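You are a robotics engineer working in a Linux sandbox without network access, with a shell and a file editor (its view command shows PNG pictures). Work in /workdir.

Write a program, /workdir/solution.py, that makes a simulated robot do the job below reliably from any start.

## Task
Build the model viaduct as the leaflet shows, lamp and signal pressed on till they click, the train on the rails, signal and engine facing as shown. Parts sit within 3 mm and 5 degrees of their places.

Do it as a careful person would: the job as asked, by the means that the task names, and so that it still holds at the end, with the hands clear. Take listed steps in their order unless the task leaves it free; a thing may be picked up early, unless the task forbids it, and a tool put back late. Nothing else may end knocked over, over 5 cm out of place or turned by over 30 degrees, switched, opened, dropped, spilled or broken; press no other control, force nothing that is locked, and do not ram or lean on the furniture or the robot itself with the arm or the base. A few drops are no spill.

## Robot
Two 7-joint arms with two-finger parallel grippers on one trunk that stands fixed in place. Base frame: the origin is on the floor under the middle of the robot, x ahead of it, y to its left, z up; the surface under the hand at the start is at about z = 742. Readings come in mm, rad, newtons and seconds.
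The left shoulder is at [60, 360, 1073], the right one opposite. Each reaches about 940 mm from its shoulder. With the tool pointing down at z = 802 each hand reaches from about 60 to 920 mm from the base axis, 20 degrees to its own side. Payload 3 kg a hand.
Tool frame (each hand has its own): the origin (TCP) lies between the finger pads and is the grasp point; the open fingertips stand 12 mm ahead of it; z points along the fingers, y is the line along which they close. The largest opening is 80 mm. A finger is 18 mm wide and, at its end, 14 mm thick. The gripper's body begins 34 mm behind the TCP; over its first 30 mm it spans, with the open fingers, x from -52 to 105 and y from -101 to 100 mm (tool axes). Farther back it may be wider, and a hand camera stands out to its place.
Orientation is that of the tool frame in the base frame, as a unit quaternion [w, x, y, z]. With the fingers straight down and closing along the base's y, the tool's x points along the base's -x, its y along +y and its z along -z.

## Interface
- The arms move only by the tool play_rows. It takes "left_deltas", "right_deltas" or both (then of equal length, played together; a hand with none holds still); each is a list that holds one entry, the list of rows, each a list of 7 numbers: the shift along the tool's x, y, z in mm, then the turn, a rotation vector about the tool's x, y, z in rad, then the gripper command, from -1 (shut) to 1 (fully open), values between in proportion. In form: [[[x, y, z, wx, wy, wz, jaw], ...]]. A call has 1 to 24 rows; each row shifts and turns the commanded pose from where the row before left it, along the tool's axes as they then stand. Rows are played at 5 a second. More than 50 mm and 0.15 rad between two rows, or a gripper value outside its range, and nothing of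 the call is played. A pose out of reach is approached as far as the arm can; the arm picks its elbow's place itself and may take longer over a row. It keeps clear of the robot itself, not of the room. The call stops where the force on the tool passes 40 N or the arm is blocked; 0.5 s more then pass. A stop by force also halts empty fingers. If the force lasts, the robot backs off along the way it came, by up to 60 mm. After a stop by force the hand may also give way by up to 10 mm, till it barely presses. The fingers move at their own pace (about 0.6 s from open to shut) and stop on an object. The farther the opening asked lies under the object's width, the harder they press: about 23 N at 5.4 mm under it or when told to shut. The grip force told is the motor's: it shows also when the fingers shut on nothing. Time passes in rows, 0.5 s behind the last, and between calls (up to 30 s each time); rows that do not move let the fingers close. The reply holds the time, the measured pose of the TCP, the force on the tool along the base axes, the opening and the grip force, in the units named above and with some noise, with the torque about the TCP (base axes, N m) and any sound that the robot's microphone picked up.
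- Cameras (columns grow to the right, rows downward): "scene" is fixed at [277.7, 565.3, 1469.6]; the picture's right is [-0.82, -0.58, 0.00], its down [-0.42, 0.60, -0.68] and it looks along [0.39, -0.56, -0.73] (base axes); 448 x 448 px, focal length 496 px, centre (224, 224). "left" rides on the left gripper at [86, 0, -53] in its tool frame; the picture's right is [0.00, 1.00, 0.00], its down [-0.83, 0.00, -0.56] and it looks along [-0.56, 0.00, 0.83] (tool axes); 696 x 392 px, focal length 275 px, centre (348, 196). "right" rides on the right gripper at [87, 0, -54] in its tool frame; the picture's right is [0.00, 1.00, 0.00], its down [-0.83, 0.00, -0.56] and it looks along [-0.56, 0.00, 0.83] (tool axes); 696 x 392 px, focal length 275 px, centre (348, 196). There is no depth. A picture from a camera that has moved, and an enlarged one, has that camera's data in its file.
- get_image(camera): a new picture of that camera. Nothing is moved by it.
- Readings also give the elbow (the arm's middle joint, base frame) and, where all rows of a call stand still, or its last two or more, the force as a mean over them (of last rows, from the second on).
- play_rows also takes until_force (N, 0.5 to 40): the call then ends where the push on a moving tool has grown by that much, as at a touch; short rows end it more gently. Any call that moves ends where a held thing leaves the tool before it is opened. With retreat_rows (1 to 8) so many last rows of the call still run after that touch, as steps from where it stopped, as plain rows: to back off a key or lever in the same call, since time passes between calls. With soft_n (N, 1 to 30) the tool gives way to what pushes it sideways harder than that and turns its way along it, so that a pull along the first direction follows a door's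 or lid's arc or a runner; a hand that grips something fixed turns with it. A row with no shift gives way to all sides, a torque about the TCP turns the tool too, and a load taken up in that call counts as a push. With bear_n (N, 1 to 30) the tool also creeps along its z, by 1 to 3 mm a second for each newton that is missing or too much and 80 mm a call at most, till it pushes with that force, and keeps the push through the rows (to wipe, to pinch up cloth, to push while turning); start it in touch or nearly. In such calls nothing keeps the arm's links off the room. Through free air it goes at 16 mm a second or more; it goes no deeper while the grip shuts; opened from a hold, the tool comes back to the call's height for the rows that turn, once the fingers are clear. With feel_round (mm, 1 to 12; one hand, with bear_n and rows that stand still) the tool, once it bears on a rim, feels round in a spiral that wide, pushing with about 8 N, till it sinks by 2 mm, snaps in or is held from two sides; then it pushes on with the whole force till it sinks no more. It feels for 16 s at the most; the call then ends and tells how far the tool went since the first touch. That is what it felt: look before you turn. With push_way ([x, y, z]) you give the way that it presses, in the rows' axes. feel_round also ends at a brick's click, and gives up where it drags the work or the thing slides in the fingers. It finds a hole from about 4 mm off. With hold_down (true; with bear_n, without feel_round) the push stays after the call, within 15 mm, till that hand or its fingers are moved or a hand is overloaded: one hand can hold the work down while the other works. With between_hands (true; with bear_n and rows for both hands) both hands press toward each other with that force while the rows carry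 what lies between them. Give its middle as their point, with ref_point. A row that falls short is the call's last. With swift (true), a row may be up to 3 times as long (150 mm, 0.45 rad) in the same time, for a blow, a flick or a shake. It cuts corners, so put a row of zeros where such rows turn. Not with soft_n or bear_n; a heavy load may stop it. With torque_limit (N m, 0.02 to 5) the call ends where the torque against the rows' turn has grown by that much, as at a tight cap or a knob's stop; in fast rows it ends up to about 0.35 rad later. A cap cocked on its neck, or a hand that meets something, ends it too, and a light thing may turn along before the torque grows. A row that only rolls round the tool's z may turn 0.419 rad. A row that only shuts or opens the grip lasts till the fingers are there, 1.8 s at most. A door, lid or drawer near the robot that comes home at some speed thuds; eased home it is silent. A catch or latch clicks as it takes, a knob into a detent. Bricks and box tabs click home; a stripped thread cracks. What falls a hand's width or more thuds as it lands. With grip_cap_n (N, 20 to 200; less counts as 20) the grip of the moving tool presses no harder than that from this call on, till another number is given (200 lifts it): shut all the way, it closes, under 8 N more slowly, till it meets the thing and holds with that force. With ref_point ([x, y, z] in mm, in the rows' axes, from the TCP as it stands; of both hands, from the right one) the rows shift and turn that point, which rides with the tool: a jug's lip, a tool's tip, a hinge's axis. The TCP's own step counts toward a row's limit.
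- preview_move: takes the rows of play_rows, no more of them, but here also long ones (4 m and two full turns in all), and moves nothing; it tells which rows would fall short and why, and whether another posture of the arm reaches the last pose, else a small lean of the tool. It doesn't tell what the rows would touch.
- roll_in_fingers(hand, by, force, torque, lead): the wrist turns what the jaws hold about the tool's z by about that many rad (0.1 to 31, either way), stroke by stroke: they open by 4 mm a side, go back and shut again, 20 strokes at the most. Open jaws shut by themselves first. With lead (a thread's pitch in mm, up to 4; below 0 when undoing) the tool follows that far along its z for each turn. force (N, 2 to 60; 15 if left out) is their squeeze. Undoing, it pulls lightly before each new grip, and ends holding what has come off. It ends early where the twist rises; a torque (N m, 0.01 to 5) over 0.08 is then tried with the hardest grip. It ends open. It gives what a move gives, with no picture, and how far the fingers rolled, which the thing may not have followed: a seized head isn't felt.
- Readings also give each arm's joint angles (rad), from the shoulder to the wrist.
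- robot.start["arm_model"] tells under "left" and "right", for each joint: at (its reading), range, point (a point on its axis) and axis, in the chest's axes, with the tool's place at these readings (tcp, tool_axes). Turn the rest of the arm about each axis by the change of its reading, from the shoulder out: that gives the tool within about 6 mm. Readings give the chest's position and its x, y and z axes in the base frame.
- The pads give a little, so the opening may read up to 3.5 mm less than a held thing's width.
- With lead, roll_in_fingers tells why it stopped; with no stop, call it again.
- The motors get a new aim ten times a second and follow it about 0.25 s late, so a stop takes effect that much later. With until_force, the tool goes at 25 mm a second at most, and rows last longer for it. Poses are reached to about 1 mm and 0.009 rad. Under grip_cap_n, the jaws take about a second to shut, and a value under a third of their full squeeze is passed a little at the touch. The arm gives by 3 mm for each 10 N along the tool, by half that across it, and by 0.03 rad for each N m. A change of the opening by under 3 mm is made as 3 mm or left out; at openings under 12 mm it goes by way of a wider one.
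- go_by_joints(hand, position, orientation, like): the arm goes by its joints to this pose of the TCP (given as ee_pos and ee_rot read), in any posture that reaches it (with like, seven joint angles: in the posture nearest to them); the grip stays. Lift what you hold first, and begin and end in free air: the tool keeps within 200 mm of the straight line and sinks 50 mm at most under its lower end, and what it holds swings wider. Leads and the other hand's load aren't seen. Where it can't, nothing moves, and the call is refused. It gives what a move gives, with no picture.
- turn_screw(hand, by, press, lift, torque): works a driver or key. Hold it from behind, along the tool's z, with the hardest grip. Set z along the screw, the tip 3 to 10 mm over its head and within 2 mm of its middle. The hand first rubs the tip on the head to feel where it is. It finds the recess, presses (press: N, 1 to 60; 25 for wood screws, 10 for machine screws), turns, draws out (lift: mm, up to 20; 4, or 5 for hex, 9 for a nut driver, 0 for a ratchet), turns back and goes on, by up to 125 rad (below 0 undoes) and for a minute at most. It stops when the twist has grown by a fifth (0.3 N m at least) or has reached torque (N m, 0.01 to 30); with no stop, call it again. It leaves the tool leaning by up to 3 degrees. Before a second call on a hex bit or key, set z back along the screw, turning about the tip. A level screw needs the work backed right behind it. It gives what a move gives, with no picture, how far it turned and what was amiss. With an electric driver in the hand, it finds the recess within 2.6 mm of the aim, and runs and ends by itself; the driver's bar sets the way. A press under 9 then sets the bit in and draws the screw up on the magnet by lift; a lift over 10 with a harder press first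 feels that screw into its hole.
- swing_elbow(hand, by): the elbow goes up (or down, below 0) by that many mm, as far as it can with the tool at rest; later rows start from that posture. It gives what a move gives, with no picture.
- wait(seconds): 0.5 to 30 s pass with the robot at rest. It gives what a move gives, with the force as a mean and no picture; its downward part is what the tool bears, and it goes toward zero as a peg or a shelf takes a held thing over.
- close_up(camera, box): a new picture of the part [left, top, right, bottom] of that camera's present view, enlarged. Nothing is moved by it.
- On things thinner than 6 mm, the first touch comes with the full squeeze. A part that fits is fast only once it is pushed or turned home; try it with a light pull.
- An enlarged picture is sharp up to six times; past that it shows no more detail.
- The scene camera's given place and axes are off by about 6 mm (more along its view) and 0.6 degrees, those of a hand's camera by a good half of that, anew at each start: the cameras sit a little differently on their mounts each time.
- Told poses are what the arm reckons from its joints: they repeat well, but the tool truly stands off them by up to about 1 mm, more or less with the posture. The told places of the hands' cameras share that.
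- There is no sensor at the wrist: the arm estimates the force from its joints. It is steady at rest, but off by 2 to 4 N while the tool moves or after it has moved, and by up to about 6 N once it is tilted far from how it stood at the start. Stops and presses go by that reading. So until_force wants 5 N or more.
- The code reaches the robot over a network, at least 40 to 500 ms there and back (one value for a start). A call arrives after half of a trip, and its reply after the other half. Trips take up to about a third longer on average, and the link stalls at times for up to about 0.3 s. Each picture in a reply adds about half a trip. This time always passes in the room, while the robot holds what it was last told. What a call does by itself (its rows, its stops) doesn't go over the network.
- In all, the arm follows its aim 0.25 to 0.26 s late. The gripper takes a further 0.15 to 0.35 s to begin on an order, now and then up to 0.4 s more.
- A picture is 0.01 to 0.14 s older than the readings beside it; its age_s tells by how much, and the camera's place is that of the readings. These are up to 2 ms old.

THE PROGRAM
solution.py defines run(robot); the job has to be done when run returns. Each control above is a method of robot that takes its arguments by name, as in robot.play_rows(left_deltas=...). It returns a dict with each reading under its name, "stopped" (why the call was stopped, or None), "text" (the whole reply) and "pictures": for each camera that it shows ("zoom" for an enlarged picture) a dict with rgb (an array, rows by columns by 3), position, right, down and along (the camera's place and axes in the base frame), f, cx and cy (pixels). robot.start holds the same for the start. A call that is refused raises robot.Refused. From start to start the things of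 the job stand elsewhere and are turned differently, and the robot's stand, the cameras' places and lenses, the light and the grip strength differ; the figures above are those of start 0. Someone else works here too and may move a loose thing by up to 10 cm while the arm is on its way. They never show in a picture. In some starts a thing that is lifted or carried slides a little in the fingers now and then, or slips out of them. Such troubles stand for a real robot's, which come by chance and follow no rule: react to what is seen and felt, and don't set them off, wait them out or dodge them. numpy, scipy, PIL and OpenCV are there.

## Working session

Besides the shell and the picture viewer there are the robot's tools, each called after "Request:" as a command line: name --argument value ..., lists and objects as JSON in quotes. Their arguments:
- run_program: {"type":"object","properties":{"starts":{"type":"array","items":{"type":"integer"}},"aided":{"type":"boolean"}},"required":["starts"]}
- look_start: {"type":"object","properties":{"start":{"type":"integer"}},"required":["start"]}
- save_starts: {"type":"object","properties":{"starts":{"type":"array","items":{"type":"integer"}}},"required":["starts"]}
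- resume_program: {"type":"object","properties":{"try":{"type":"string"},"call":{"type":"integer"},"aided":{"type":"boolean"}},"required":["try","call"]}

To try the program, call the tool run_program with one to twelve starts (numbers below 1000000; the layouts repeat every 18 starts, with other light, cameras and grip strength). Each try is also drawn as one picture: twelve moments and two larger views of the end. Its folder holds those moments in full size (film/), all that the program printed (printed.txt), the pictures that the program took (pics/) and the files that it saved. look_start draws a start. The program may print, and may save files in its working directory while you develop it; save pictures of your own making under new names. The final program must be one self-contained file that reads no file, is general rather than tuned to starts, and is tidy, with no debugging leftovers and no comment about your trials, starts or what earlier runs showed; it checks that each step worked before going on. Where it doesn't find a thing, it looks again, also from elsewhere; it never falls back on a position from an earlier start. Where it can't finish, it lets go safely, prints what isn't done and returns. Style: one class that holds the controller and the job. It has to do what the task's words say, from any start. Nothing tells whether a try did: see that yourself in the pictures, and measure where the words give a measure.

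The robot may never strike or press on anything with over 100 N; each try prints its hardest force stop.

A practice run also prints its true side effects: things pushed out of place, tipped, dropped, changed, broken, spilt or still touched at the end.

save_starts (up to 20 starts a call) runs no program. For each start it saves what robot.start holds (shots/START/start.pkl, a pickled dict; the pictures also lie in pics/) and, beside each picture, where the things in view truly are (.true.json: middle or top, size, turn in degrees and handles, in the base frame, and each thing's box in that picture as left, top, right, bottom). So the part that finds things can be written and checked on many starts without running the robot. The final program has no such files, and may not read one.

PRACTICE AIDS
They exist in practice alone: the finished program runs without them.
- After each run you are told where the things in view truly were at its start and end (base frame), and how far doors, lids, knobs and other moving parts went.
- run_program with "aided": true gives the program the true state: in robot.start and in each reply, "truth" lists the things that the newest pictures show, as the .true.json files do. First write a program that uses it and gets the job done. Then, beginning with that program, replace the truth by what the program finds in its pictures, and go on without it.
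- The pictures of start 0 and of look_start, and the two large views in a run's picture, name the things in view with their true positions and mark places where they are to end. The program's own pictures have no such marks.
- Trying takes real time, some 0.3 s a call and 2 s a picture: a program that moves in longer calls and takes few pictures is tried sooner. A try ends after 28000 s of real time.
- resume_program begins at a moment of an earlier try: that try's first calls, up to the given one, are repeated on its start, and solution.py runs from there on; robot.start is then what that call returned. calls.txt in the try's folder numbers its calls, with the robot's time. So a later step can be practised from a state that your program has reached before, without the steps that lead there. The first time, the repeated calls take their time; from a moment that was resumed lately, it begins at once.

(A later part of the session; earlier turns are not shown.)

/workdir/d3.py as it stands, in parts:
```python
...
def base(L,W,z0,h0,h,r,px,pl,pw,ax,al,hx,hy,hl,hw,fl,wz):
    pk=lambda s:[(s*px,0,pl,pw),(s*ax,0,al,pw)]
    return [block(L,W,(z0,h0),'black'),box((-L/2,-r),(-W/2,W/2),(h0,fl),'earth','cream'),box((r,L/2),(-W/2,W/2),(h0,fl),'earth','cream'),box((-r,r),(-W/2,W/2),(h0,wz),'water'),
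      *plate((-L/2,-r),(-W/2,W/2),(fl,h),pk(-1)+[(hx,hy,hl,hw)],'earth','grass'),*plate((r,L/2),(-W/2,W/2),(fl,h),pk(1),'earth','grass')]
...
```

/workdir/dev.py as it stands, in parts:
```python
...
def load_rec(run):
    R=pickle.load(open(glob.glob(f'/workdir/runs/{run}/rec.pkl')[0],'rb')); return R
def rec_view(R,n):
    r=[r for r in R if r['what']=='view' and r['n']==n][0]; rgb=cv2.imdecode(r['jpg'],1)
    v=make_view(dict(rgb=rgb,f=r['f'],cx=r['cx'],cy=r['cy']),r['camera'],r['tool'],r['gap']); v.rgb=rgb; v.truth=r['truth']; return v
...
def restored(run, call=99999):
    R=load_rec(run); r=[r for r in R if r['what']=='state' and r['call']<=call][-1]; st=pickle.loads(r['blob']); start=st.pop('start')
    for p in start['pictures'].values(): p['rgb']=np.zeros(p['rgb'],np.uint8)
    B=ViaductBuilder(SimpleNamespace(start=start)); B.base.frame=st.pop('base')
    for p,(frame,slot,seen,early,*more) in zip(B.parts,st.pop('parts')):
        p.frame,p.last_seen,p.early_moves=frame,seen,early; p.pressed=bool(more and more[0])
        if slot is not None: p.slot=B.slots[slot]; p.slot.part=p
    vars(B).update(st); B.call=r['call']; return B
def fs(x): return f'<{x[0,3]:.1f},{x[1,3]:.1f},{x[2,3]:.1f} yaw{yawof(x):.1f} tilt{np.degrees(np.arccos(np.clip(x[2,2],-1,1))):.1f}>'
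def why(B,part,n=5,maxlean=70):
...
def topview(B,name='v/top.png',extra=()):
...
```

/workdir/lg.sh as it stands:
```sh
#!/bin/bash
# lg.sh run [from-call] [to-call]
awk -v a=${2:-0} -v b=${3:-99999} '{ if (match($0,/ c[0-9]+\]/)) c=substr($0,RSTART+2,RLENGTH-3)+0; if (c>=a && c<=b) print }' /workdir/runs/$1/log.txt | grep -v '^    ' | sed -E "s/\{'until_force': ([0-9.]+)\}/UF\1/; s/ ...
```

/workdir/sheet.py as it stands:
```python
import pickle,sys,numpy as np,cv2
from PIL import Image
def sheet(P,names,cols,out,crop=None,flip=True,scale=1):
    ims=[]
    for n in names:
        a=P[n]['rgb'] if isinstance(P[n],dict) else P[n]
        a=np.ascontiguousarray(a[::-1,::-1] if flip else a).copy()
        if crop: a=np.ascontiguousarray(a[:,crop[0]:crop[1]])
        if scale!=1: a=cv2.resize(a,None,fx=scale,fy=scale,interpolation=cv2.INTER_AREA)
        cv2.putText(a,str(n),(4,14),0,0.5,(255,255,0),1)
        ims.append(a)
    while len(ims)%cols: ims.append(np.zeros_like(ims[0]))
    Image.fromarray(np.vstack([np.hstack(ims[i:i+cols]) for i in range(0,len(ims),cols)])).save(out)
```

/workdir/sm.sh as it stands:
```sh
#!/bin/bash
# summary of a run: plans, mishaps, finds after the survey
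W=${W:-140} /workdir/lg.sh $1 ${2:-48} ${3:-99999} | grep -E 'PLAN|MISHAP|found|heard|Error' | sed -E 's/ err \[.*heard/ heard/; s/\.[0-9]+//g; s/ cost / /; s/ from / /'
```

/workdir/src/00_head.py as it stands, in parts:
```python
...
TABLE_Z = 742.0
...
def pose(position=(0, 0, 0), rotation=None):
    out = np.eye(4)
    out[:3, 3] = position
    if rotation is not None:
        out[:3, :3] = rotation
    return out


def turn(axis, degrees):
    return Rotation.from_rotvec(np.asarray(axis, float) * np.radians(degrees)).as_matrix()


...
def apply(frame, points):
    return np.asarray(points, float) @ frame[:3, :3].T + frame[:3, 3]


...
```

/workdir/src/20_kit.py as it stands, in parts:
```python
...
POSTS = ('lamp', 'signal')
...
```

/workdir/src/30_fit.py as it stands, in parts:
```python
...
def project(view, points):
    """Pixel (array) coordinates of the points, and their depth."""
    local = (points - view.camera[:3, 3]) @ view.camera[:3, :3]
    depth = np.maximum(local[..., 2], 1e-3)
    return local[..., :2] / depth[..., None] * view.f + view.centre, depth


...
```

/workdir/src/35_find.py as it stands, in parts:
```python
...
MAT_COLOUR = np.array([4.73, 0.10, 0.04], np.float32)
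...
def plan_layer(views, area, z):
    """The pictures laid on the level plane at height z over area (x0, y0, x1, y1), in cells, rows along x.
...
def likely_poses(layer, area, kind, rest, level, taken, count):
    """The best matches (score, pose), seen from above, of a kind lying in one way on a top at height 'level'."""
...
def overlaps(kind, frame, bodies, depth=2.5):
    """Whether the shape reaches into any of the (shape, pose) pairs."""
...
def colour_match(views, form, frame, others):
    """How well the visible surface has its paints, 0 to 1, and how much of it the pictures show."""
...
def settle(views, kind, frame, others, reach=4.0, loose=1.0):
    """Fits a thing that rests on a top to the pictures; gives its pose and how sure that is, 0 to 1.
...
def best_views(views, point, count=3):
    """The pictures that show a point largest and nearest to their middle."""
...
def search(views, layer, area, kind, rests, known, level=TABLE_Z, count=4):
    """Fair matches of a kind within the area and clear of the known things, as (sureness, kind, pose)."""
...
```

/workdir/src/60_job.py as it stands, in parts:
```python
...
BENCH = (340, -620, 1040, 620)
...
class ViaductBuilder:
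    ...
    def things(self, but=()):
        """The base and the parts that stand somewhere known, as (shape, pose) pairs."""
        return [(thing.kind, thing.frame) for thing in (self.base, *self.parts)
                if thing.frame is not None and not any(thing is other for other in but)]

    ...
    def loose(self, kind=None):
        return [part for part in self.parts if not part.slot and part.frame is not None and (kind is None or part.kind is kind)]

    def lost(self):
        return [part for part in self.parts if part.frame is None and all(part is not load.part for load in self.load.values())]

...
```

```bash
cd /workdir && ./sm.sh 017_start8 170 | head -9; export OMP_NUM_THREADS=1 OPENBLAS_NUM_THREADS=1; cat >> dev.py <<'EOF'
RUNOF={**{s:f'015_start{s}' for s in (2,3,4,5)},**{s:f'017_start{s}' for s in (0,1,7,8,10,13)},**{s:f'018_start{s}' for s in (6,9,11,12,14,15,16,17)}}
def surveyed(s):
    R=load_rec(RUNOF[s]); return restored(RUNOF[s],[r for r in R if r['what']=='state'][0]['call'])
EOF
cat > /tmp/t.py <<'EOF'
import sys; sys.path.insert(0,'/workdir')
from dev import *
for s in range(18):
    B=surveyed(s); print(s,fs(B.base.frame),B.mat,'lost',[p.kind.name for p in B.lost()])
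B=restored('017_start10',256); sl=B.slots[4]; p=B.loose(sl.kind)[0]; p.frame=B.base.frame@sl.place; why(B,p,8)
B=restored('017_start7',329); p=B.loose(B.kit['signal'])[0]; why(B,p,4); topview(B)
EOF
python /tmp/t.py
```

```text
[c177] PLAN hut left 3 w 30 lean 15 15 <635,123,741 yaw29 tilt1> to slot
[c185] MISHAP the hut slipped out of the fingers
[c194] found hut 0 <624,111,756 yaw-169 tilt88>
[c194] PLAN hut left 46 w 20 lean 2 1 <624,111,756 yaw-169 tilt88> to <538,-30,757 yaw0 tilt88>
[c208] PLAN hut left 46 w 20 lean 1 1 <538,-30,757 yaw-6 tilt88> to <538,-30,757 yaw0 tilt88>
[c221] PLAN hut left 46 w 20 lean 1 1 <538,-30,757 yaw-20 tilt89> to <538,-30,757 yaw0 tilt88>
[c234] PLAN hut left 46 w 20 lean 1 1 <538,-30,757 yaw-9 tilt88> to <538,-30,757 yaw0 tilt88>
[c247] PLAN hut left 46 w 20 lean 1 1 <538,-30,757 yaw-1 tilt89> to <538,-30,757 yaw0 tilt88>
[c260] PLAN hut left 46 w 20 lean 1 1 <538,-30,757 yaw-0 tilt88> to <538,-30,757 yaw0 tilt88>
0 <644.4,-15.6,742.0 yaw-90.0 tilt0.0> [ 469. -395.  799.  365.] lost []
1 <619.9,-81.8,742.0 yaw-86.5 tilt0.0> [ 469. -445.  799.  315.] lost ['wagon']
2 <741.8,-64.9,742.0 yaw-90.1 tilt0.0> [ 567. -445.  897.  315.] lost []
3 <672.0,-27.1,742.0 yaw-72.7 tilt0.0> [ 469. -395.  799.  365.] lost []
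4 <640.1,74.0,742.0 yaw92.6 tilt0.0> [ 469. -295.  799.  465.] lost []
5 <642.3,-15.6,742.0 yaw-89.9 tilt0.0> [ 469. -395.  799.  365.] lost []
6 <706.1,-85.7,742.0 yaw-86.3 tilt0.0> [ 519. -445.  849.  315.] lost ['hut']
7 <736.0,41.5,742.0 yaw-94.2 tilt0.0> [ 569. -343.  899.  417.] lost ['wagon']
8 <687.9,-74.2,742.0 yaw-88.4 tilt0.0> [ 519. -447.  849.  313.] lost []
9 <741.9,-65.1,742.0 yaw-90.2 tilt0.0> [ 567. -445.  897.  315.] lost []
10 <786.9,-56.6,742.0 yaw83.2 tilt0.0> [ 569. -443.  899.  317.] lost []
11 <685.0,94.4,742.0 yaw-94.7 tilt0.0> [ 519. -295.  849.  465.] lost ['abutment', 'signal']
12 <734.7,4.7,742.0 yaw-89.5 tilt0.0> [ 567. -395.  897.  365.] lost []
13 <641.9,30.0,742.0 yaw-92.9 tilt0.0> [ 469. -345.  799.  415.] lost []
14 <718.5,-115.8,742.0 yaw-90.7 tilt0.0> [ 569. -495.  899.  265.] lost ['hut']
15 <693.5,-64.5,742.0 yaw-90.0 tilt0.0> [ 519. -445.  849.  315.] lost ['signal']
16 <627.5,-70.4,742.0 yaw-91.7 tilt0.0> [ 469. -445.  799.  315.] lost []
17 <661.5,-132.8,742.0 yaw-94.4 tilt0.0> [ 471. -495.  801.  265.] lost []
hut <822.3,-131.6,752.7 yaw83.2 tilt0.1> 96 [ 569. -443.  899.  317.]
    w30 lean30 yaw173 room[-1. -1.] low19.7 {}
    w30 lean15 yaw173 room[-1. -1.] low19.7 {}
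    w20.5 lean0 yaw83 room[-1.    0.09] low19.7 {'abutment2': array([5.  , 0.29]), 'pier3': array([5.  , 0.29])}
    w20.5 lean0 yaw-97 room[-1.    0.25] low19.7 {'abutment2': array([5.  , 0.29]), 'pier3': array([5.  , 0.29])}
    w30 lean0 yaw173 room[-1.    0.25] low19.6 {'abutment2': array([ 5.  , -0.61]), 'pier3': array([5.  , 1.27]), 'pier4': array([5.  , 1.27])}
    w30 lean0 yaw-7 room[-1.    0.25] low19.6 {'abutment2': array([ 5.  , -0.61]), 'pier3': array([5.  , 1.27]), 'pier4': array([5.  , 1.27])}
    w30 lean15 yaw-7 room[-1. -1.] low19.7 {'fix': array([ 5.  , -4.13])}
    w20.5 lean15 yaw-97 room[-1. -1.] low19.7 {'pier3': array([ 0.5 , -6.84])}
signal <841.3,-12.7,751.0 yaw168.7 tilt95.4> 168 [ 569. -343.  899.  417.]
    w54.0 lean15 yaw-11 room[-1. -1.] low0.2 {}
    w54.0 lean30 yaw169 room[-1. -1.] low-1.6 {'fix': array([ 5.  , -1.51])}
    w54.0 lean15 yaw169 room[-1. -1.] low0.2 {'arch8': array([5.  , 1.94]), 'deck9': array([ 5.  , -4.58]), 'parapet11': array([5.  , 0.11])}
    w54.0 leannan yaw-11 room[-1. -1.] low2.4 {'fix': array([ 5.  , -5.85])}/workdir/dev.py:46: RuntimeWarning: invalid value encountered in arccos
  t=part.frame@g.frame; lean=np.degrees(np.arccos(-t[2,2]))
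```

```bash
cd /workdir && export OMP_NUM_THREADS=1 OPENBLAS_NUM_THREADS=1; ls shots/1 shots/1/pics; cat > t_miss.py <<'EOF'
from dev import *
def survey_views(s):
    R=load_rec(RUNOF[s]); c=[r for r in R if r['what']=='state'][0]['call']; vs=[rec_view(R,r['n']) for r in R if r['what']=='view' and r['call']<=c][1:]
    return [v for v in vs if -v.camera[2,2]>.965 and v.camera[2,3]>1100],vs
if __name__=='__main__':
  for s in map(int,sys.argv[1:]):
    B=surveyed(s); above,vs=survey_views(s); layer=cache(partial(plan_layer,above,BENCH))
    for p in B.lost():
        k=p.kind; f=search(vs,layer,BENCH,k,[r for r in k.rests if (r[2,2]>.9)!=(k.name in POSTS)],B.things(),count=3)
        print(s,k.name,len(above),len(vs))
        for su,_,T in sorted(f,key=lambda t:-t[0])[:3]:
            near=best_views(vs,apply(T,k.centre)); print('    ',round(su,2),fs(T),np.array(colour_match(near,k,T,B.things())),np.array([settle([v],k,T,B.things())[1] for v in near]))
EOF
(python t_miss.py 1 6 7 > o1.txt & python t_miss.py 11 14 15 > o2.txt; wait); cat o1.txt o2.txt; grep -h found runs/018_start{6,11,14,15}/log.txt | awk '{print $4,$5}' | sort | awk '{a[$1]=a[$1]" "$2} END{for(k in a) print k,a[k]}'
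```

```text
shots/1:
pics
start.pkl

shots/1/pics:
000_left.json
000_left.png
000_left.true.json
000_right.json
000_right.png
000_right.true.json
000_scene.json
000_scene.png
000_scene.true.json
1 wagon 12 20
     0.37 <687.0,-316.2,743.0 yaw-170.5 tilt0.8> [0.69 1.  ] [0.37 0.35 0.61]
     0.17 <808.3,204.1,742.0 yaw90.3 tilt2.4> [0.33 1.  ] [0.25 0.14 0.33]
     0.05 <443.3,303.6,742.2 yaw178.9 tilt0.2> [0.39 1.  ] [0.08 0.09]
6 hut 12 19
     0.05 <819.1,-375.6,741.9 yaw-40.2 tilt0.3> [0.4 1. ] [0.07 0.04 0.07]
     0.04 <827.4,64.4,742.0 yaw-179.9 tilt0.3> [0.41 1.  ] [0.03 0.09 0.11]
     0.04 <829.5,-364.0,742.0 yaw-0.7 tilt0.1> [0.55 1.  ] [0.06 0.09 0.01]
7 wagon 12 19
     0.33 <741.8,-146.7,741.5 yaw1.8 tilt0.5> [0.72 1.  ] [0.56 0.61 0.51]
     0.19 <909.9,267.9,742.0 yaw90.0 tilt2.0> [0.33 1.  ] [0.23 0.47 0.16]
     0.15 <910.3,394.3,742.0 yaw89.7 tilt1.6> [0.33 1.  ] [0.38 0.12]
11 abutment 12 20
     0.33 <801.7,285.2,741.8 yaw-145.2 tilt1.2> [0.61 1.  ] [0.71 0.38 0.54]
     0.12 <803.4,288.1,742.5 yaw32.8 tilt0.9> [0.4 1. ] [0.2  0.13 0.21]
     0.01 <499.7,-353.4,742.0 yaw179.6 tilt0.2> [0.7 1. ] [0.01]
11 signal 12 20
     0.35 <653.3,-99.5,750.2 yaw59.2 tilt96.1> [0.53 1.  ] [0.66 0.6  0.63]
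     0.24 <653.4,-99.6,750.2 yaw149.9 tilt96.5> [0.5 1. ] [0.4  0.37 0.42]
     0.14 <869.7,-515.2,750.4 yaw-83.8 tilt96.7> [0.39 1.  ] [0.13]
14 hut 12 19
     0.1 <647.0,-354.5,742.0 yaw-179.9 tilt0.2> [0.35 1.  ] [0.18 0.09 0.1 ]
     0.06 <880.3,-363.7,742.0 yaw-179.6 tilt0.1> [0.39 1.  ] [0.04 0.12 0.08]
     0.06 <882.7,-249.3,742.2 yaw-179.0 tilt0.4> [0.44 1.  ] [0.02 0.09 0.18]
15 signal 12 20
     0.19 <860.6,-625.1,750.4 yaw-106.7 tilt96.7> [0.46 1.  ] [0.19]
     0.16 <849.0,121.7,750.3 yaw90.1 tilt96.6> [0.54 1.  ] [0.27 0.16 0.14]
     0.13 <876.1,-576.4,750.4 yaw77.1 tilt96.8> [0.44 1.  ] [0.14]
pier  0.48 0.58 0.60 0.64 0.66 0.67 0.79 0.82
parapet  0.58 0.68 0.79 0.79 0.82 0.85 0.87 0.89
abutment  0.54 0.55 0.57 0.57 0.59 0.64 0.68
wagon  0.41 0.49 0.50 0.56
deck  0.67 0.80 0.80 0.82
arch  0.52 0.52 0.52 0.58 0.58 0.61 0.68 0.71 0.71 0.73 0.75 0.76
lamp  0.69 0.78 0.78 0.84
track  0.69 0.74 0.82 0.92
signal  0.67 0.73
hut  0.64 0.64
engine  0.53 0.56 0.57 0.62
```

```bash
cd /workdir && export OMP_NUM_THREADS=1 OPENBLAS_NUM_THREADS=1; cat > /tmp/t.py <<'EOF'
import sys; sys.path.insert(0,'/workdir')
from t_miss import *
ims={}
for s,xy,yaw in ((6,(526,261),153),(14,(790,238),-46)):
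    B=surveyed(s); above,vs=survey_views(s); layer=cache(partial(plan_layer,above,BENCH)); k=B.kit['hut']
    L=likely_poses(layer,BENCH,k,k.rests[0],TABLE_Z,B.things(),200); T=pose((*xy,742),turn(Z,yaw))
    print([(i,round(sc,3),fs(F)) for i,(sc,F) in enumerate(L) if np.linalg.norm(F[:2,3]-xy)<12],[round(L[i][0],3) for i in (0,10,20)],overlaps(k,T,B.things()))
    near=best_views(vs,apply(T,k.centre)); print(colour_match(near,k,T,B.things()),[round(settle([v],k,T,B.things())[1],2) for v in near])
    c=layer(768)[0]; i,j=((np.array(xy)-BENCH[:2])/2).astype(int); print(c[i-2:i+3,j-2:j+3].mean((0,1)),layer(768)[2][i,j])
    for n,v in enumerate(near[:2]):
        p=project(v,apply(T,k.centre))[0].astype(int); ims[f'{s}_{n}']=cv2.resize(cv2.getRectSubPix(v.rgb,(110,110),tuple(map(float,p))),(330,330),interpolation=cv2.INTER_CUBIC)
B=surveyed(15); above,vs=survey_views(15); c=plan_layer(above,(480,-480,880,-80),748)[0]+MAT_COLOUR
g=c[...,0]-(c[...,1]+2*c[...,2])/3; rgb=np.stack([g+c[...,1]+c[...,2],g+c[...,2],g],-1); ims['15']=cv2.resize((np.exp(rgb)-25).clip(0,255).astype(np.uint8)[::-1,::-1],(330,330))
c=plan_layer(above,(480,-180,880,220),748)[0]+MAT_COLOUR
g=c[...,0]-(c[...,1]+2*c[...,2])/3; rgb=np.stack([g+c[...,1]+c[...,2],g+c[...,2],g],-1); ims['15b']=cv2.resize((np.exp(rgb)-25).clip(0,255).astype(np.uint8)[::-1,::-1],(330,330))
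sheet(ims,list(ims),3,'v/fit.png')
EOF
python /tmp/t.py
```

```text
[(20, 0.054, '<526.0,262.0,742.0 yaw153.0 tilt0.0>')] [0.105, 0.069, 0.054] False
(0.4883649069205937, 1.0) [0.58, 0.39]
[-0.42  0.03 -0.01] 2.0
[(25, 0.057, '<790.0,238.0,742.0 yaw135.0 tilt0.0>')] [0.108, 0.09, 0.067] False
(0.7222520929679417, 1.0) [0.67, 0.53, 0.0]
[-0.18 -0.01 -0.02] 3.0
```

View /workdir/v/fit.png

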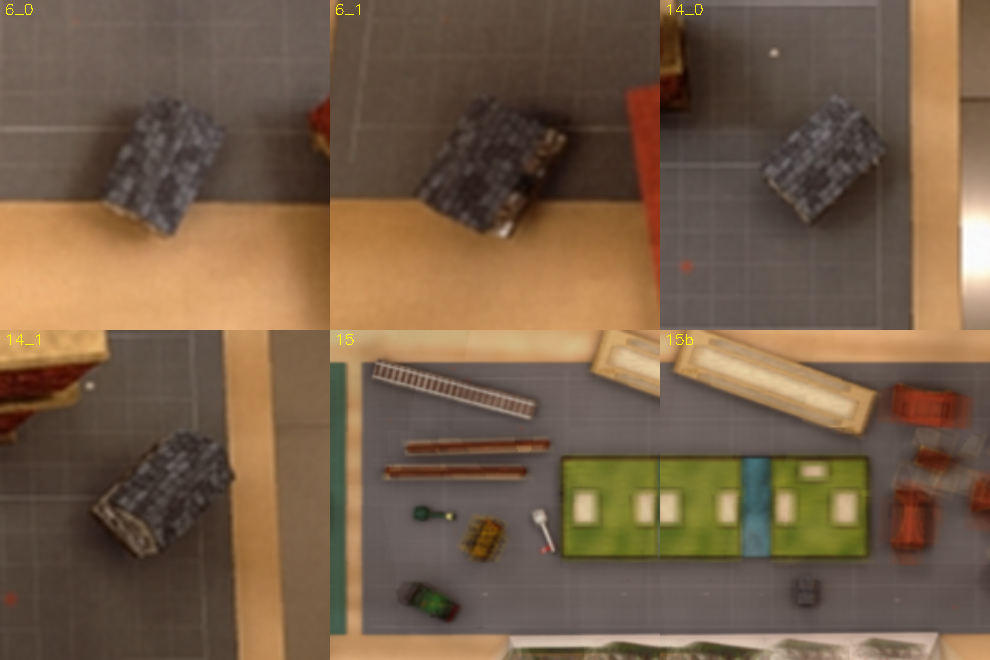

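```bash
cd /workdir; wc -l src/*.py; cat src/00_head.py src/10_solids.py src/20_kit.py
```

```text
    85 src/00_head.py
   190 src/10_solids.py
   169 src/20_kit.py
   155 src/30_fit.py
   323 src/35_find.py
    55 src/40_arm.py
   198 src/50_grasp.py
   755 src/60_job.py
  1930 total
"""Builds the model viaduct: finds the parts with the hand cameras and puts them in, step by step."""
from collections import Counter
from contextlib import suppress
from functools import cache, partial
from itertools import combinations, islice, product
from types import SimpleNamespace

import cv2
import numpy as np
from scipy import ndimage
from scipy.optimize import least_squares
from scipy.spatial import ConvexHull, cKDTree
from scipy.spatial.transform import Rotation

TABLE_Z = 742.0
X, Y, Z = np.eye(3)
ELBOW_UP = np.array([0.0, 0.2, 0.0, 1.9, 0.0, 1.0, 0.0])
STRETCHED_ELBOW = 0.47


# ---------------------------------------------------------------- poses (4 x 4, mm)

def pose(position=(0, 0, 0), rotation=None):
    out = np.eye(4)
    out[:3, 3] = position
    if rotation is not None:
        out[:3, :3] = rotation
    return out


def turn(axis, degrees):
    return Rotation.from_rotvec(np.asarray(axis, float) * np.radians(degrees)).as_matrix()


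def inverse(frame):
    return pose(-frame[:3, :3].T @ frame[:3, 3], frame[:3, :3].T)


def apply(frame, points):
    return np.asarray(points, float) @ frame[:3, :3].T + frame[:3, 3]


def shifted(frame, shift):
    return pose(frame[:3, 3] + shift, frame[:3, :3])


def twisted(frame, twist, about):
    """The frame turned by the rotation vector twist[3:] about a point, then shifted by twist[:3]."""
    rotation = Rotation.from_rotvec(twist[3:]).as_matrix()
    return pose(about + twist[:3] - rotation @ about, rotation) @ frame


def rotation_between(a, b):
    """Rotation vector that takes frame a's axes to frame b's."""
    return Rotation.from_matrix(b[:3, :3] @ a[:3, :3].T).as_rotvec()


def twist_between(a, b):
    """Shift and rotation vector that take frame a to frame b."""
    return np.r_[b[:3, 3] - a[:3, 3], rotation_between(a, b)]


def angle_between(a, b):
    return np.degrees(np.linalg.norm(rotation_between(a, b)))


def unit(vectors):
    return vectors / np.maximum(np.linalg.norm(vectors, axis=-1, keepdims=True), 1e-9)


def upright_like(frame, other):
    """The frame turned about its own z to head the way the other does."""
    x = other[:3, 0] @ frame[:3, :3]
    return frame @ pose(rotation=turn(Z, np.degrees(np.arctan2(x[1], x[0]))))


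def nearest_on_way(poses, frame):
    """The pose on the way through the poses that is nearest to the frame."""
    weight = np.repeat([1.0, 30.0], 3)
    candidates = []
    for a, b in zip(poses, poses[1:]):
        row, done = twist_between(a, b) * weight, twist_between(a, frame) * weight
        part = row * np.clip(row @ done / max(row @ row, 1e-9), 0, 1)
        candidates.append((np.linalg.norm(done - part), twisted(a, part / weight, a[:3, 3])))
    return min(candidates, key=lambda item: item[0])[1]
# ---------------------------------------------------------------- shapes made of convex solids

def solid(points, paint, top=None):
    """Convex hull of the points; 'top' is the paint of the faces that look up."""
    points = np.array(points, float)
    planes = []
    for plane in ConvexHull(points).equations:
        if not any(np.allclose(plane, other, atol=1e-4) for other in planes):
            planes.append(plane)
    planes = np.array(planes)
    on_plane = np.abs(points @ planes[:, :3].T + planes[:, 3]) < 1e-3
    edges = []
    for f, g in combinations(range(len(planes)), 2):
        shared = np.flatnonzero(on_plane[:, f] & on_plane[:, g])
        if len(shared) == 2:
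            edges.append((*shared, f, g))
    paints = [top if top and plane[2] > 0.6 else paint for plane in planes]
    return SimpleNamespace(points=points, planes=planes, edges=edges, on_plane=on_plane, paints=paints)


def box(xs, ys, zs, paint, top=None):
    return solid(list(product(xs, ys, zs)), paint, top)


def block(length, width, zs, paint, top=None, at=(0, 0), chamfer=(0, 0)):
    """Upright box about a centre, with its lower and upper edges chamfered."""
    levels = [(zs[0] + chamfer[0], 0), (zs[1] - chamfer[1], 0)]
    levels += [(z, cut) for z, cut in zip(zs, chamfer) if cut]
    return solid([(at[0] + a * (length / 2 - cut), at[1] + b * (width / 2 - cut), z)
                  for z, cut in levels for a in (-1, 1) for b in (-1, 1)], paint, top)


def lathe(profile, paint, at=(0, 0), sides=8, along_x=False):
    """Body turned from (radius, height) pairs about an upright axis, or about one along x at (y, z)."""
    angles = (np.arange(sides) + 0.5) * 2 * np.pi / sides
    points = np.array([(at[0] + r * np.cos(a), at[1] + r * np.sin(a), h) for r, h in profile for a in angles])
    return solid(points[:, [2, 0, 1]] if along_x else points, paint)


def plate(xs, ys, zs, pockets, paint, top=None):
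    """Slab with rectangular holes (x, y, length, width) through it, as a list of boxes."""
    cuts = sorted({*xs, *(x + s * length / 2 for x, _, length, _ in pockets for s in (-1, 1))})
    boxes = []
    for x0, x1 in zip(cuts, cuts[1:]):
        stops = sorted([*ys] + [y + s * width / 2 for x, y, length, width in pockets for s in (-1, 1)
                                if abs((x0 + x1) / 2 - x) < length / 2])
        boxes += [box((x0, x1), span, zs, paint, top) for span in zip(stops[::2], stops[1::2])
                  if span[1] - span[0] > 0.01]
    return boxes


def stack_planes(solids):
    planes = np.zeros((len(solids), max(len(s.planes) for s in solids), 4))
    planes[..., 3] = -1e6
    for row, s in zip(planes, solids):
        row[:len(s.planes)] = s.planes
    return planes


def clearance(planes, points):
    """Distance of each point from each solid: below zero inside, somewhat too small near corners."""
    flat = planes.reshape(-1, 4)
    return (points @ flat[:, :3].T + flat[:, 3]).reshape(len(points), *planes.shape[:2]).max(2)


def hidden(planes, points, eye, skin=0.25):
    """Which points have a solid between them and the eye."""
    flat = planes.reshape(-1, 4)
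    size = (len(points), *planes.shape[:2])
    ray = unit(eye - points)
    height = ((points + skin * ray) @ flat[:, :3].T + flat[:, 3] + 0.02).reshape(size)
    slope = (ray @ flat[:, :3].T).reshape(size)
    crossing = -height / np.where(np.abs(slope) < 1e-9, 1e-9, slope)
    enter = np.where(slope <= -1e-9, crossing, 0).max(2).clip(0)
    leave = np.where(slope > -1e-9, crossing, np.inf).min(2)
    return (enter < np.minimum(leave, np.linalg.norm(eye - points, axis=1)[:, None])).any(1)


def edge_samples(solids, planes, spacing):
    """Short pieces of the edges that show: middle, half length as a vector, both face normals, crispness."""
    def occupant(points):
        inside = clearance(planes, points) < 0
        return np.where(inside.any(1), inside.argmax(1), -1)

    rows, source = [], []
    for number, s in enumerate(solids):
        for i, j, f, g in s.edges:
            a, b = s.points[i], s.points[j]
            count = max(1, round(np.linalg.norm(b - a) / spacing))
            share = (np.arange(count) + 0.5) / count
            middles = a + np.outer(share, b - a)
            normals = s.planes[[f, g], :3]
            buried, seamless, repainted = np.ones(count, bool), np.zeros(count, bool), np.zeros(count, bool)
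            for face, normal, other in ((f, *normals), (g, *normals[::-1])):
                onward = 0.2 * unit(other - normal * (other @ normal))
                covered = occupant(middles - onward + 0.05 * normal) >= 0
                buried &= covered
                beyond = occupant(middles + onward - 0.05 * normal)
                flush = (beyond >= 0) & (occupant(middles + onward + 0.05 * normal) < 0) & ~covered
                for k in np.flatnonzero(flush):
                    neighbour = solids[beyond[k]]
                    same = neighbour.paints[np.argmax(neighbour.planes[:, :3] @ normal)] == s.paints[face]
                    seamless[k] |= same or beyond[k] < number
                    repainted[k] |= not same
            crisp = 1.0 if s.paints[f] != s.paints[g] else 0.5 * (normals[0] @ normals[1] < 0.5)
            for k in np.flatnonzero(~buried & ~seamless):
                rows.append([*middles[k], *(b - a) * 0.42 / count, *normals.ravel(), max(crisp, repainted[k])])
                source.append((number, i, j, share[k]))
    rows = np.array(rows)
    return SimpleNamespace(points=rows[:, :3], half=rows[:, 3:6], normals=rows[:, 6:12].reshape(-1, 2, 3),
                           crisp=rows[:, 12], source=source)


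def face_samples(solids, planes, spacing):
    """Evenly strewn points of the outer surface, with normal and paint."""
    random = np.random.default_rng(0)
    points, normals, paints = [], [], []
    for s in solids:
        for f, plane in enumerate(s.planes):
            corners = s.points[s.on_plane[:, f]]
            u = unit(corners[1] - corners[0])
            axes = np.array([u, np.cross(plane[:3], u)])
            flat = (corners - corners[0]) @ axes.T
            grid = np.array(list(product(*(np.arange(low + spacing * random.random(), high, spacing)
                                           for low, high in zip(flat.min(0), flat.max(0)))))).reshape(-1, 2)
            spots = corners[0] + grid @ axes
            spots = spots[(spots @ s.planes[:, :3].T + s.planes[:, 3]).max(1) < 1e-3]
            spots = spots[clearance(planes, spots + 0.1 * plane[:3]).min(1) > 0]
            points += list(spots)
            normals += [plane[:3]] * len(spots)
            paints += [s.paints[f]] * len(spots)
    return SimpleNamespace(points=np.array(points), normals=np.array(normals), paints=np.array(paints))


def body(solids):
    """Just enough of a shape to block a view or bump into things."""
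    corners = np.vstack([s.points for s in solids])
    low, high = corners.min(0), corners.max(0)
    return SimpleNamespace(solids=solids, planes=stack_planes(solids), corners=corners, low=low, high=high,
                           centre=(low + high) / 2, radius=np.linalg.norm(high - low) / 2)


def shape(solids, spacing):
    """A body with samples of its edges and faces, so that it can be fitted to pictures."""
    form = body(solids)
    form.edges = edge_samples(solids, form.planes, spacing)
    form.faces = face_samples(solids, form.planes, spacing * 0.8)
    form.skin = np.vstack([form.corners, form.edges.points, form.faces.points[::2]])
    form.members = [(form, pose())]
    return form


def assembly(members):
    """Several (shape, pose) pairs as one shape, good for fitting its edges."""
    def gathered(field, moved):
        return np.concatenate([moved(frame, getattr(form.edges, field)) for form, frame in members])

    def turned(frame, vectors):
        return vectors @ frame[:3, :3].T

    edges = SimpleNamespace(points=gathered('points', apply), half=gathered('half', turned),
                            normals=gathered('normals', turned), crisp=gathered('crisp', lambda _, crisp: crisp))
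    low, high = edges.points.min(0), edges.points.max(0)
    return SimpleNamespace(edges=edges, members=members, centre=(low + high) / 2, radius=np.linalg.norm(high - low) / 2)


def gap_between(form, frame, cloud, limit):
    """The least distance, up to the limit, from a shape to a cloud of points."""
    local = (cloud - frame[:3, 3]) @ frame[:3, :3]
    for axis in (2, 0, 1):
        local = local[(local[:, axis] > form.low[axis] - limit) & (local[:, axis] < form.high[axis] + limit)]
    return min(limit, clearance(form.planes, local).min()) if len(local) else limit


def height_over_table(form, frames):
    """The height of a shape's lowest corner, for one pose or an array of them."""
    return (frames[..., 2, :3] @ form.corners.T).min(-1) + frames[..., 2, 3] - TABLE_Z


def farthest_apart(form, a, b):
    """How far any corner of a shape lies apart in two poses."""
    return np.linalg.norm(apply(a, form.corners) - apply(b, form.corners), axis=1).max()


def sits_at(kind, frame, goal):
    """Whether a part sits well within the job's bounds of a pose, or of one that looks the same."""
    if kind.name == 'lamp':
        goal = upright_like(goal, frame)
    near = np.linalg.norm(apply(frame, kind.centre) - apply(goal, kind.centre)) < 2.5
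    return near and min(angle_between(frame, goal @ twin) for twin in kind.symmetry) < 4
# ---------------------------------------------------------------- the kit
# Each part's origin is the middle of its underside; x runs along the viaduct and z up.

def base_solids():
    solids = [block(270, 120, (0, 7), 'black'), box((-18, 18), (-60, 60), (7, 8.2), 'water')]
    for side in (-1, 1):
        xs = sorted((18 * side, 135 * side))
        pockets = [(35 * side, 0, 24.8, 40.8), (107 * side, 0, 28.8, 40.8)] + [(-70, -44, 30.8, 20.8)] * (side < 0)
        solids.append(box(xs, (-60, 60), (7, 10), 'earth', 'cream'))
        solids += plate(xs, (-60, 60), (10, 16), pockets, 'earth', 'grass')
    return solids


def pier_solids():
    return [block(24, 40, (0, 4.8), 'stone', chamfer=(1.2, 0)), block(19.8, 35.8, (4.8, 50), 'brick'),
            block(28, 44, (50, 54), 'stone', 'cream'), *plate((-14, 14), (-22, 22), (54, 59), [(0, 0, 20.8, 36.8)], 'stone')]


def abutment_solids():
    return [block(28, 40, (0, 4.6), 'stone', chamfer=(1.2, 0)), block(23.8, 35.8, (4.6, 50), 'brick'),
            box((-16, 14), (-22, 22), (50, 54), 'stone', 'cream'),
            *plate((-16, 14), (-22, 22), (54, 59), [(-6.9, 0, 11, 36.8)], 'stone'),
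            block(13, 35.9, (59, 90), 'brick', at=(5.45, 0)), block(13, 35.9, (90, 94), 'stone', at=(5.45, 0), chamfer=(0, 1.2))]


def hut_solids():
    roof = [(x, y, z) for x in (-15.4, 15.4) for y, z in ((-10.8, 22.2), (10.8, 22.2), (0, 31.1))]
    return [block(30, 20, (0, 6), 'earth', chamfer=(1, 0)), block(29.6, 19.9, (6, 22.2), 'wall'),
            block(5.4, 20.1, (6, 19), 'door'), solid(roof, 'wall', 'slate')]


def arch_solids():
    solids = [*plate((-34.55, 34.55), (-18, 18), (34.1, 40), [(0, 0, 17.6, 17.6)], 'red')]
    vault = [(25 * np.cos(a), 5 + 25 * np.sin(a)) for a in np.radians(np.linspace(0, 180, 9))]
    for (x0, z0), (x1, z1) in zip(vault, vault[1:]):
        solids.append(solid([(x, y, z) for y in (-17.9, 17.9) for x, low in ((x0, z0), (x1, z1)) for z in (low, 34.1)], 'brick'))
    for side in (-1, 1):
        solids.append(block(9.5, 36, (0, 4.9), 'stone', at=(29.75 * side, 0), chamfer=(1.2, 0)))
        solids.append(block(9.5, 35.8, (4.9, 34.1), 'brick', at=(29.75 * side, 0)))
    return solids


def deck_solids():
    pockets = [(0, 0, 200.8, 25), (0, 21.5, 170.8, 8.6), (0, -21.5, 170.8, 8.6)]
    return [*(block(16, 16, (0, 5), 'stone', at=(x, 0), chamfer=(1.2, 0)) for x in (-70, 0, 70)),
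            block(242, 58.2, (5, 11), 'stone', 'cream'), *plate((-121, 121), (-29.1, 29.1), (11, 15), pockets, 'stone'),
            *(lathe([(2.5, 15), (2.5, 20.3), (1.4, 22)], 'brass', (x, 21.5), 12) for x in (-103, 103))]


def track_solids():
    return [block(200, 24.2, (0, 9), 'ballast', chamfer=(1.2, 0)),
            *(block(200, 2.1, (9, 11.5), 'black', 'steel', at=(0, y)) for y in (-8.1, 8.1))]


def parapet_solids():
    return [block(170, 7.9, (0, 16.4), 'brick', chamfer=(1, 0)), block(170, 8.2, (16.4, 18.4), 'stone')]


def post_foot(paint):
    return [solid(lathe([(7.5, 0), (7.5, 8)], paint).points @ turn(Z, 22.5), paint), lathe([(7.5, 8), (7.5, 13), (2.9, 16)], paint)]


def lamp_solids():
    return [*post_foot('dark green'), lathe([(2.45, 16), (2, 38)], 'dark green'),
            lathe([(2.6, 38), (4.7, 45)], 'glass'), lathe([(5.2, 45), (0.8, 49)], 'dark green')]


def signal_solids():
    return [*post_foot('white'), lathe([(2.45, 16), (2, 51.5)], 'white'), lathe([(2.6, 51.5), (0.3, 55.5)], 'black'),
            *(box(xs, (-3.2, -2), (43.6, 48.2), paint) for xs, paint in (((-15, -12), 'scarlet'), ((-12, -9.6), 'white'), ((-9.6, 2.6), 'scarlet')))]


def wheels(xs):
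    return [solid([(x + 6 * np.cos(a), y + side, 6 + 6 * np.sin(a)) for a in np.radians(range(0, 360, 30)) for side in (-1.2, 1.2)], 'black')
            for x in xs for y in (-7.5, 7.5)]


def wagon_solids():
    return [block(43.8, 23.9, (9.2, 12.6), 'black'), block(44.2, 23.9, (12.6, 25.4), 'yellow', 'load'), *wheels((-11, 11)),
            *(block(1, 22.2, (6.3, 12.5), 'scarlet', at=(x, 0)) for x in (-21.8, 21.8))]


def engine_solids():
    roof = [(x, side * y, z) for x in (-25.9, -8.9) for side in (-1, 1) for y, z in ((12.4, 36.3), (6.5, 38.7))]
    return [block(52.6, 24, (10.8, 13.6), 'black'), block(30, 12.6, (4, 10.8), 'black'), *wheels((-13, 13)),
            box((-24.7, -9.9), (-12.3, 12.3), (13.6, 36.3), 'green'), solid(roof, 'black'),
            box((-9.9, 14), (-12, 12), (13.6, 23.9), 'green'), lathe([(7.6, -9.9), (7.6, 18)], 'green', (0, 23.2), 12, True),
            lathe([(7.6, 18), (7.6, 24.7)], 'black', (0, 23.2), 12, True),
            lathe([(3.8, 29), (3.8, 33.2), (1.9, 35.2)], 'brass', (4, 0)), lathe([(2.2, 29), (2.9, 39)], 'black', (21.2, 0)),
            *(block(0.7, 22.1, (7.8, 13.5), 'scarlet', at=(x, 0)) for x in (-26.65, 26.65))]


def resting_poses(form, symmetry):
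    """The ways a shape can lie on a flat top, each as a pose with the shape's centre over the origin."""
    hulls = [ConvexHull(s.points) for s in form.solids]
    mass_centre = np.average([h.points.mean(0) for h in hulls], axis=0, weights=[h.volume for h in hulls])
    facets = ConvexHull(form.corners).equations
    heights = -(facets[:, :3] @ mass_centre + facets[:, 3])
    downs = []
    for down in (-Z, X, -X, Y, -Y, Z):
        for _ in range(20):
            down = facets[np.argmax(facets[:, :3] @ down / heights), :3]
        sole = form.corners[form.corners @ down > (form.corners @ down).max() - 0.3]
        steady = np.ptp(sole, axis=0).max() > 0.25 * np.ptp(form.corners @ down)
        if steady and all(down @ twin[:3, :3] @ other < 0.95 for other in downs for twin in symmetry):
            downs.append(down)
    poses = []
    for down in downs:
        rotation = Rotation.align_vectors([-Z], [down])[0].as_matrix()
        middle = rotation @ form.centre
        poses.append(pose((-middle[0], -middle[1], -(form.corners @ rotation[2]).min()), rotation))
    return poses


def make_kind(name, solids, fold=1, spacing=4.0):
    """A kind of part: its shape, the turns about z that leave it looking the same, and its ways to lie."""
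    kind = shape(solids, spacing)
    kind.name = name
    kind.symmetry = [pose(rotation=turn(Z, 360 * i / fold)) for i in range(fold)]
    kind.rests = resting_poses(kind, kind.symmetry)
    return kind


def make_kit():
    kinds = [make_kind('base', base_solids(), spacing=5),
             make_kind('abutment', abutment_solids()), make_kind('pier', pier_solids(), 2),
             make_kind('hut', hut_solids(), 2, 3), make_kind('arch', arch_solids(), 2),
             make_kind('deck', deck_solids()), make_kind('track', track_solids(), 2),
             make_kind('parapet', parapet_solids(), 2), make_kind('lamp', lamp_solids(), 8, 2.5),
             make_kind('signal', signal_solids(), spacing=2.5), make_kind('wagon', wagon_solids(), 2, 3),
             make_kind('engine', engine_solids(), spacing=3)]
    return {kind.name: kind for kind in kinds}


# The leaflet's steps in their order: the part, its place on the base, and its turn about z there.
STEPS = [('abutment', (-107, 0, 10), 180), ('abutment', (107, 0, 10), 0), ('pier', (-35, 0, 10), 0), ('pier', (35, 0, 10), 0),
         ('hut', (-70, -44, 10), 0), ('arch', (-70, 0, 64), 0), ('arch', (70, 0, 64), 0), ('arch', (0, 0, 64), 0),
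         ('deck', (0, 0, 99), 0), ('track', (0, 0, 110), 0), ('parapet', (0, 21.5, 110), 0), ('parapet', (0, -21.5, 110), 0),
         ('lamp', (-103, 21.5, 114), 0), ('signal', (103, 21.5, 114), 0), ('wagon', (-36, 0, 119.6), 0), ('engine', (36, 0, 119.6), 0)]
POSTS = ('lamp', 'signal')


# ---------------------------------------------------------------- the hand, in the tool frame

def finger_solids(gap, grown=0.0):
    """Pad, slanting shank and root of both fingers."""
    sections = [(9, [(12, 0, 14.5), (-8, 0, 15.5)]), (10, [(-6, 8, 14.5), (-23, 17, 26.5)]),
                (10.5, [(-23, 10.5, 26.5), (-36, 10.5, 26.5)])]
    return [solid([(a * (half + grown), side * (gap / 2 + y), z + grown * (z > 0)) for a in (-1, 1)
                   for z, inner, outer in levels for y in (inner - grown, outer + grown)], 'black')
            for side in (-1, 1) for half, levels in sections]


def hand_body_solids():
    """Palm, the box on its back, the camera on its stalk, and the wrist."""
    camera = [(75, -66), (92, -48), (113, -62), (97, -84), (30, -98), (30, -85)]
    return [solid([(a * x, b * y, z) for x, y, z in ((20, 101, -34), (32, 104, -102)) for a in (-1, 1) for b in (-1, 1)], 'white'),
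            box((-52, -20), (-17, 17), (-84, -44), 'black'),
            solid([(x, y, z) for x, z in camera for y in (-16, 16)], 'black'),
            lathe([(52, -270), (50, -100)], 'white'), box((0, 80), (-80, 80), (-160, -110), 'white')]


@cache
def fingers(gap, grown=0.0):
    return body(finger_solids(gap, grown))


HAND_BODY = body(hand_body_solids())
LENS = np.array([86.0, 0.0, -53.0])
```

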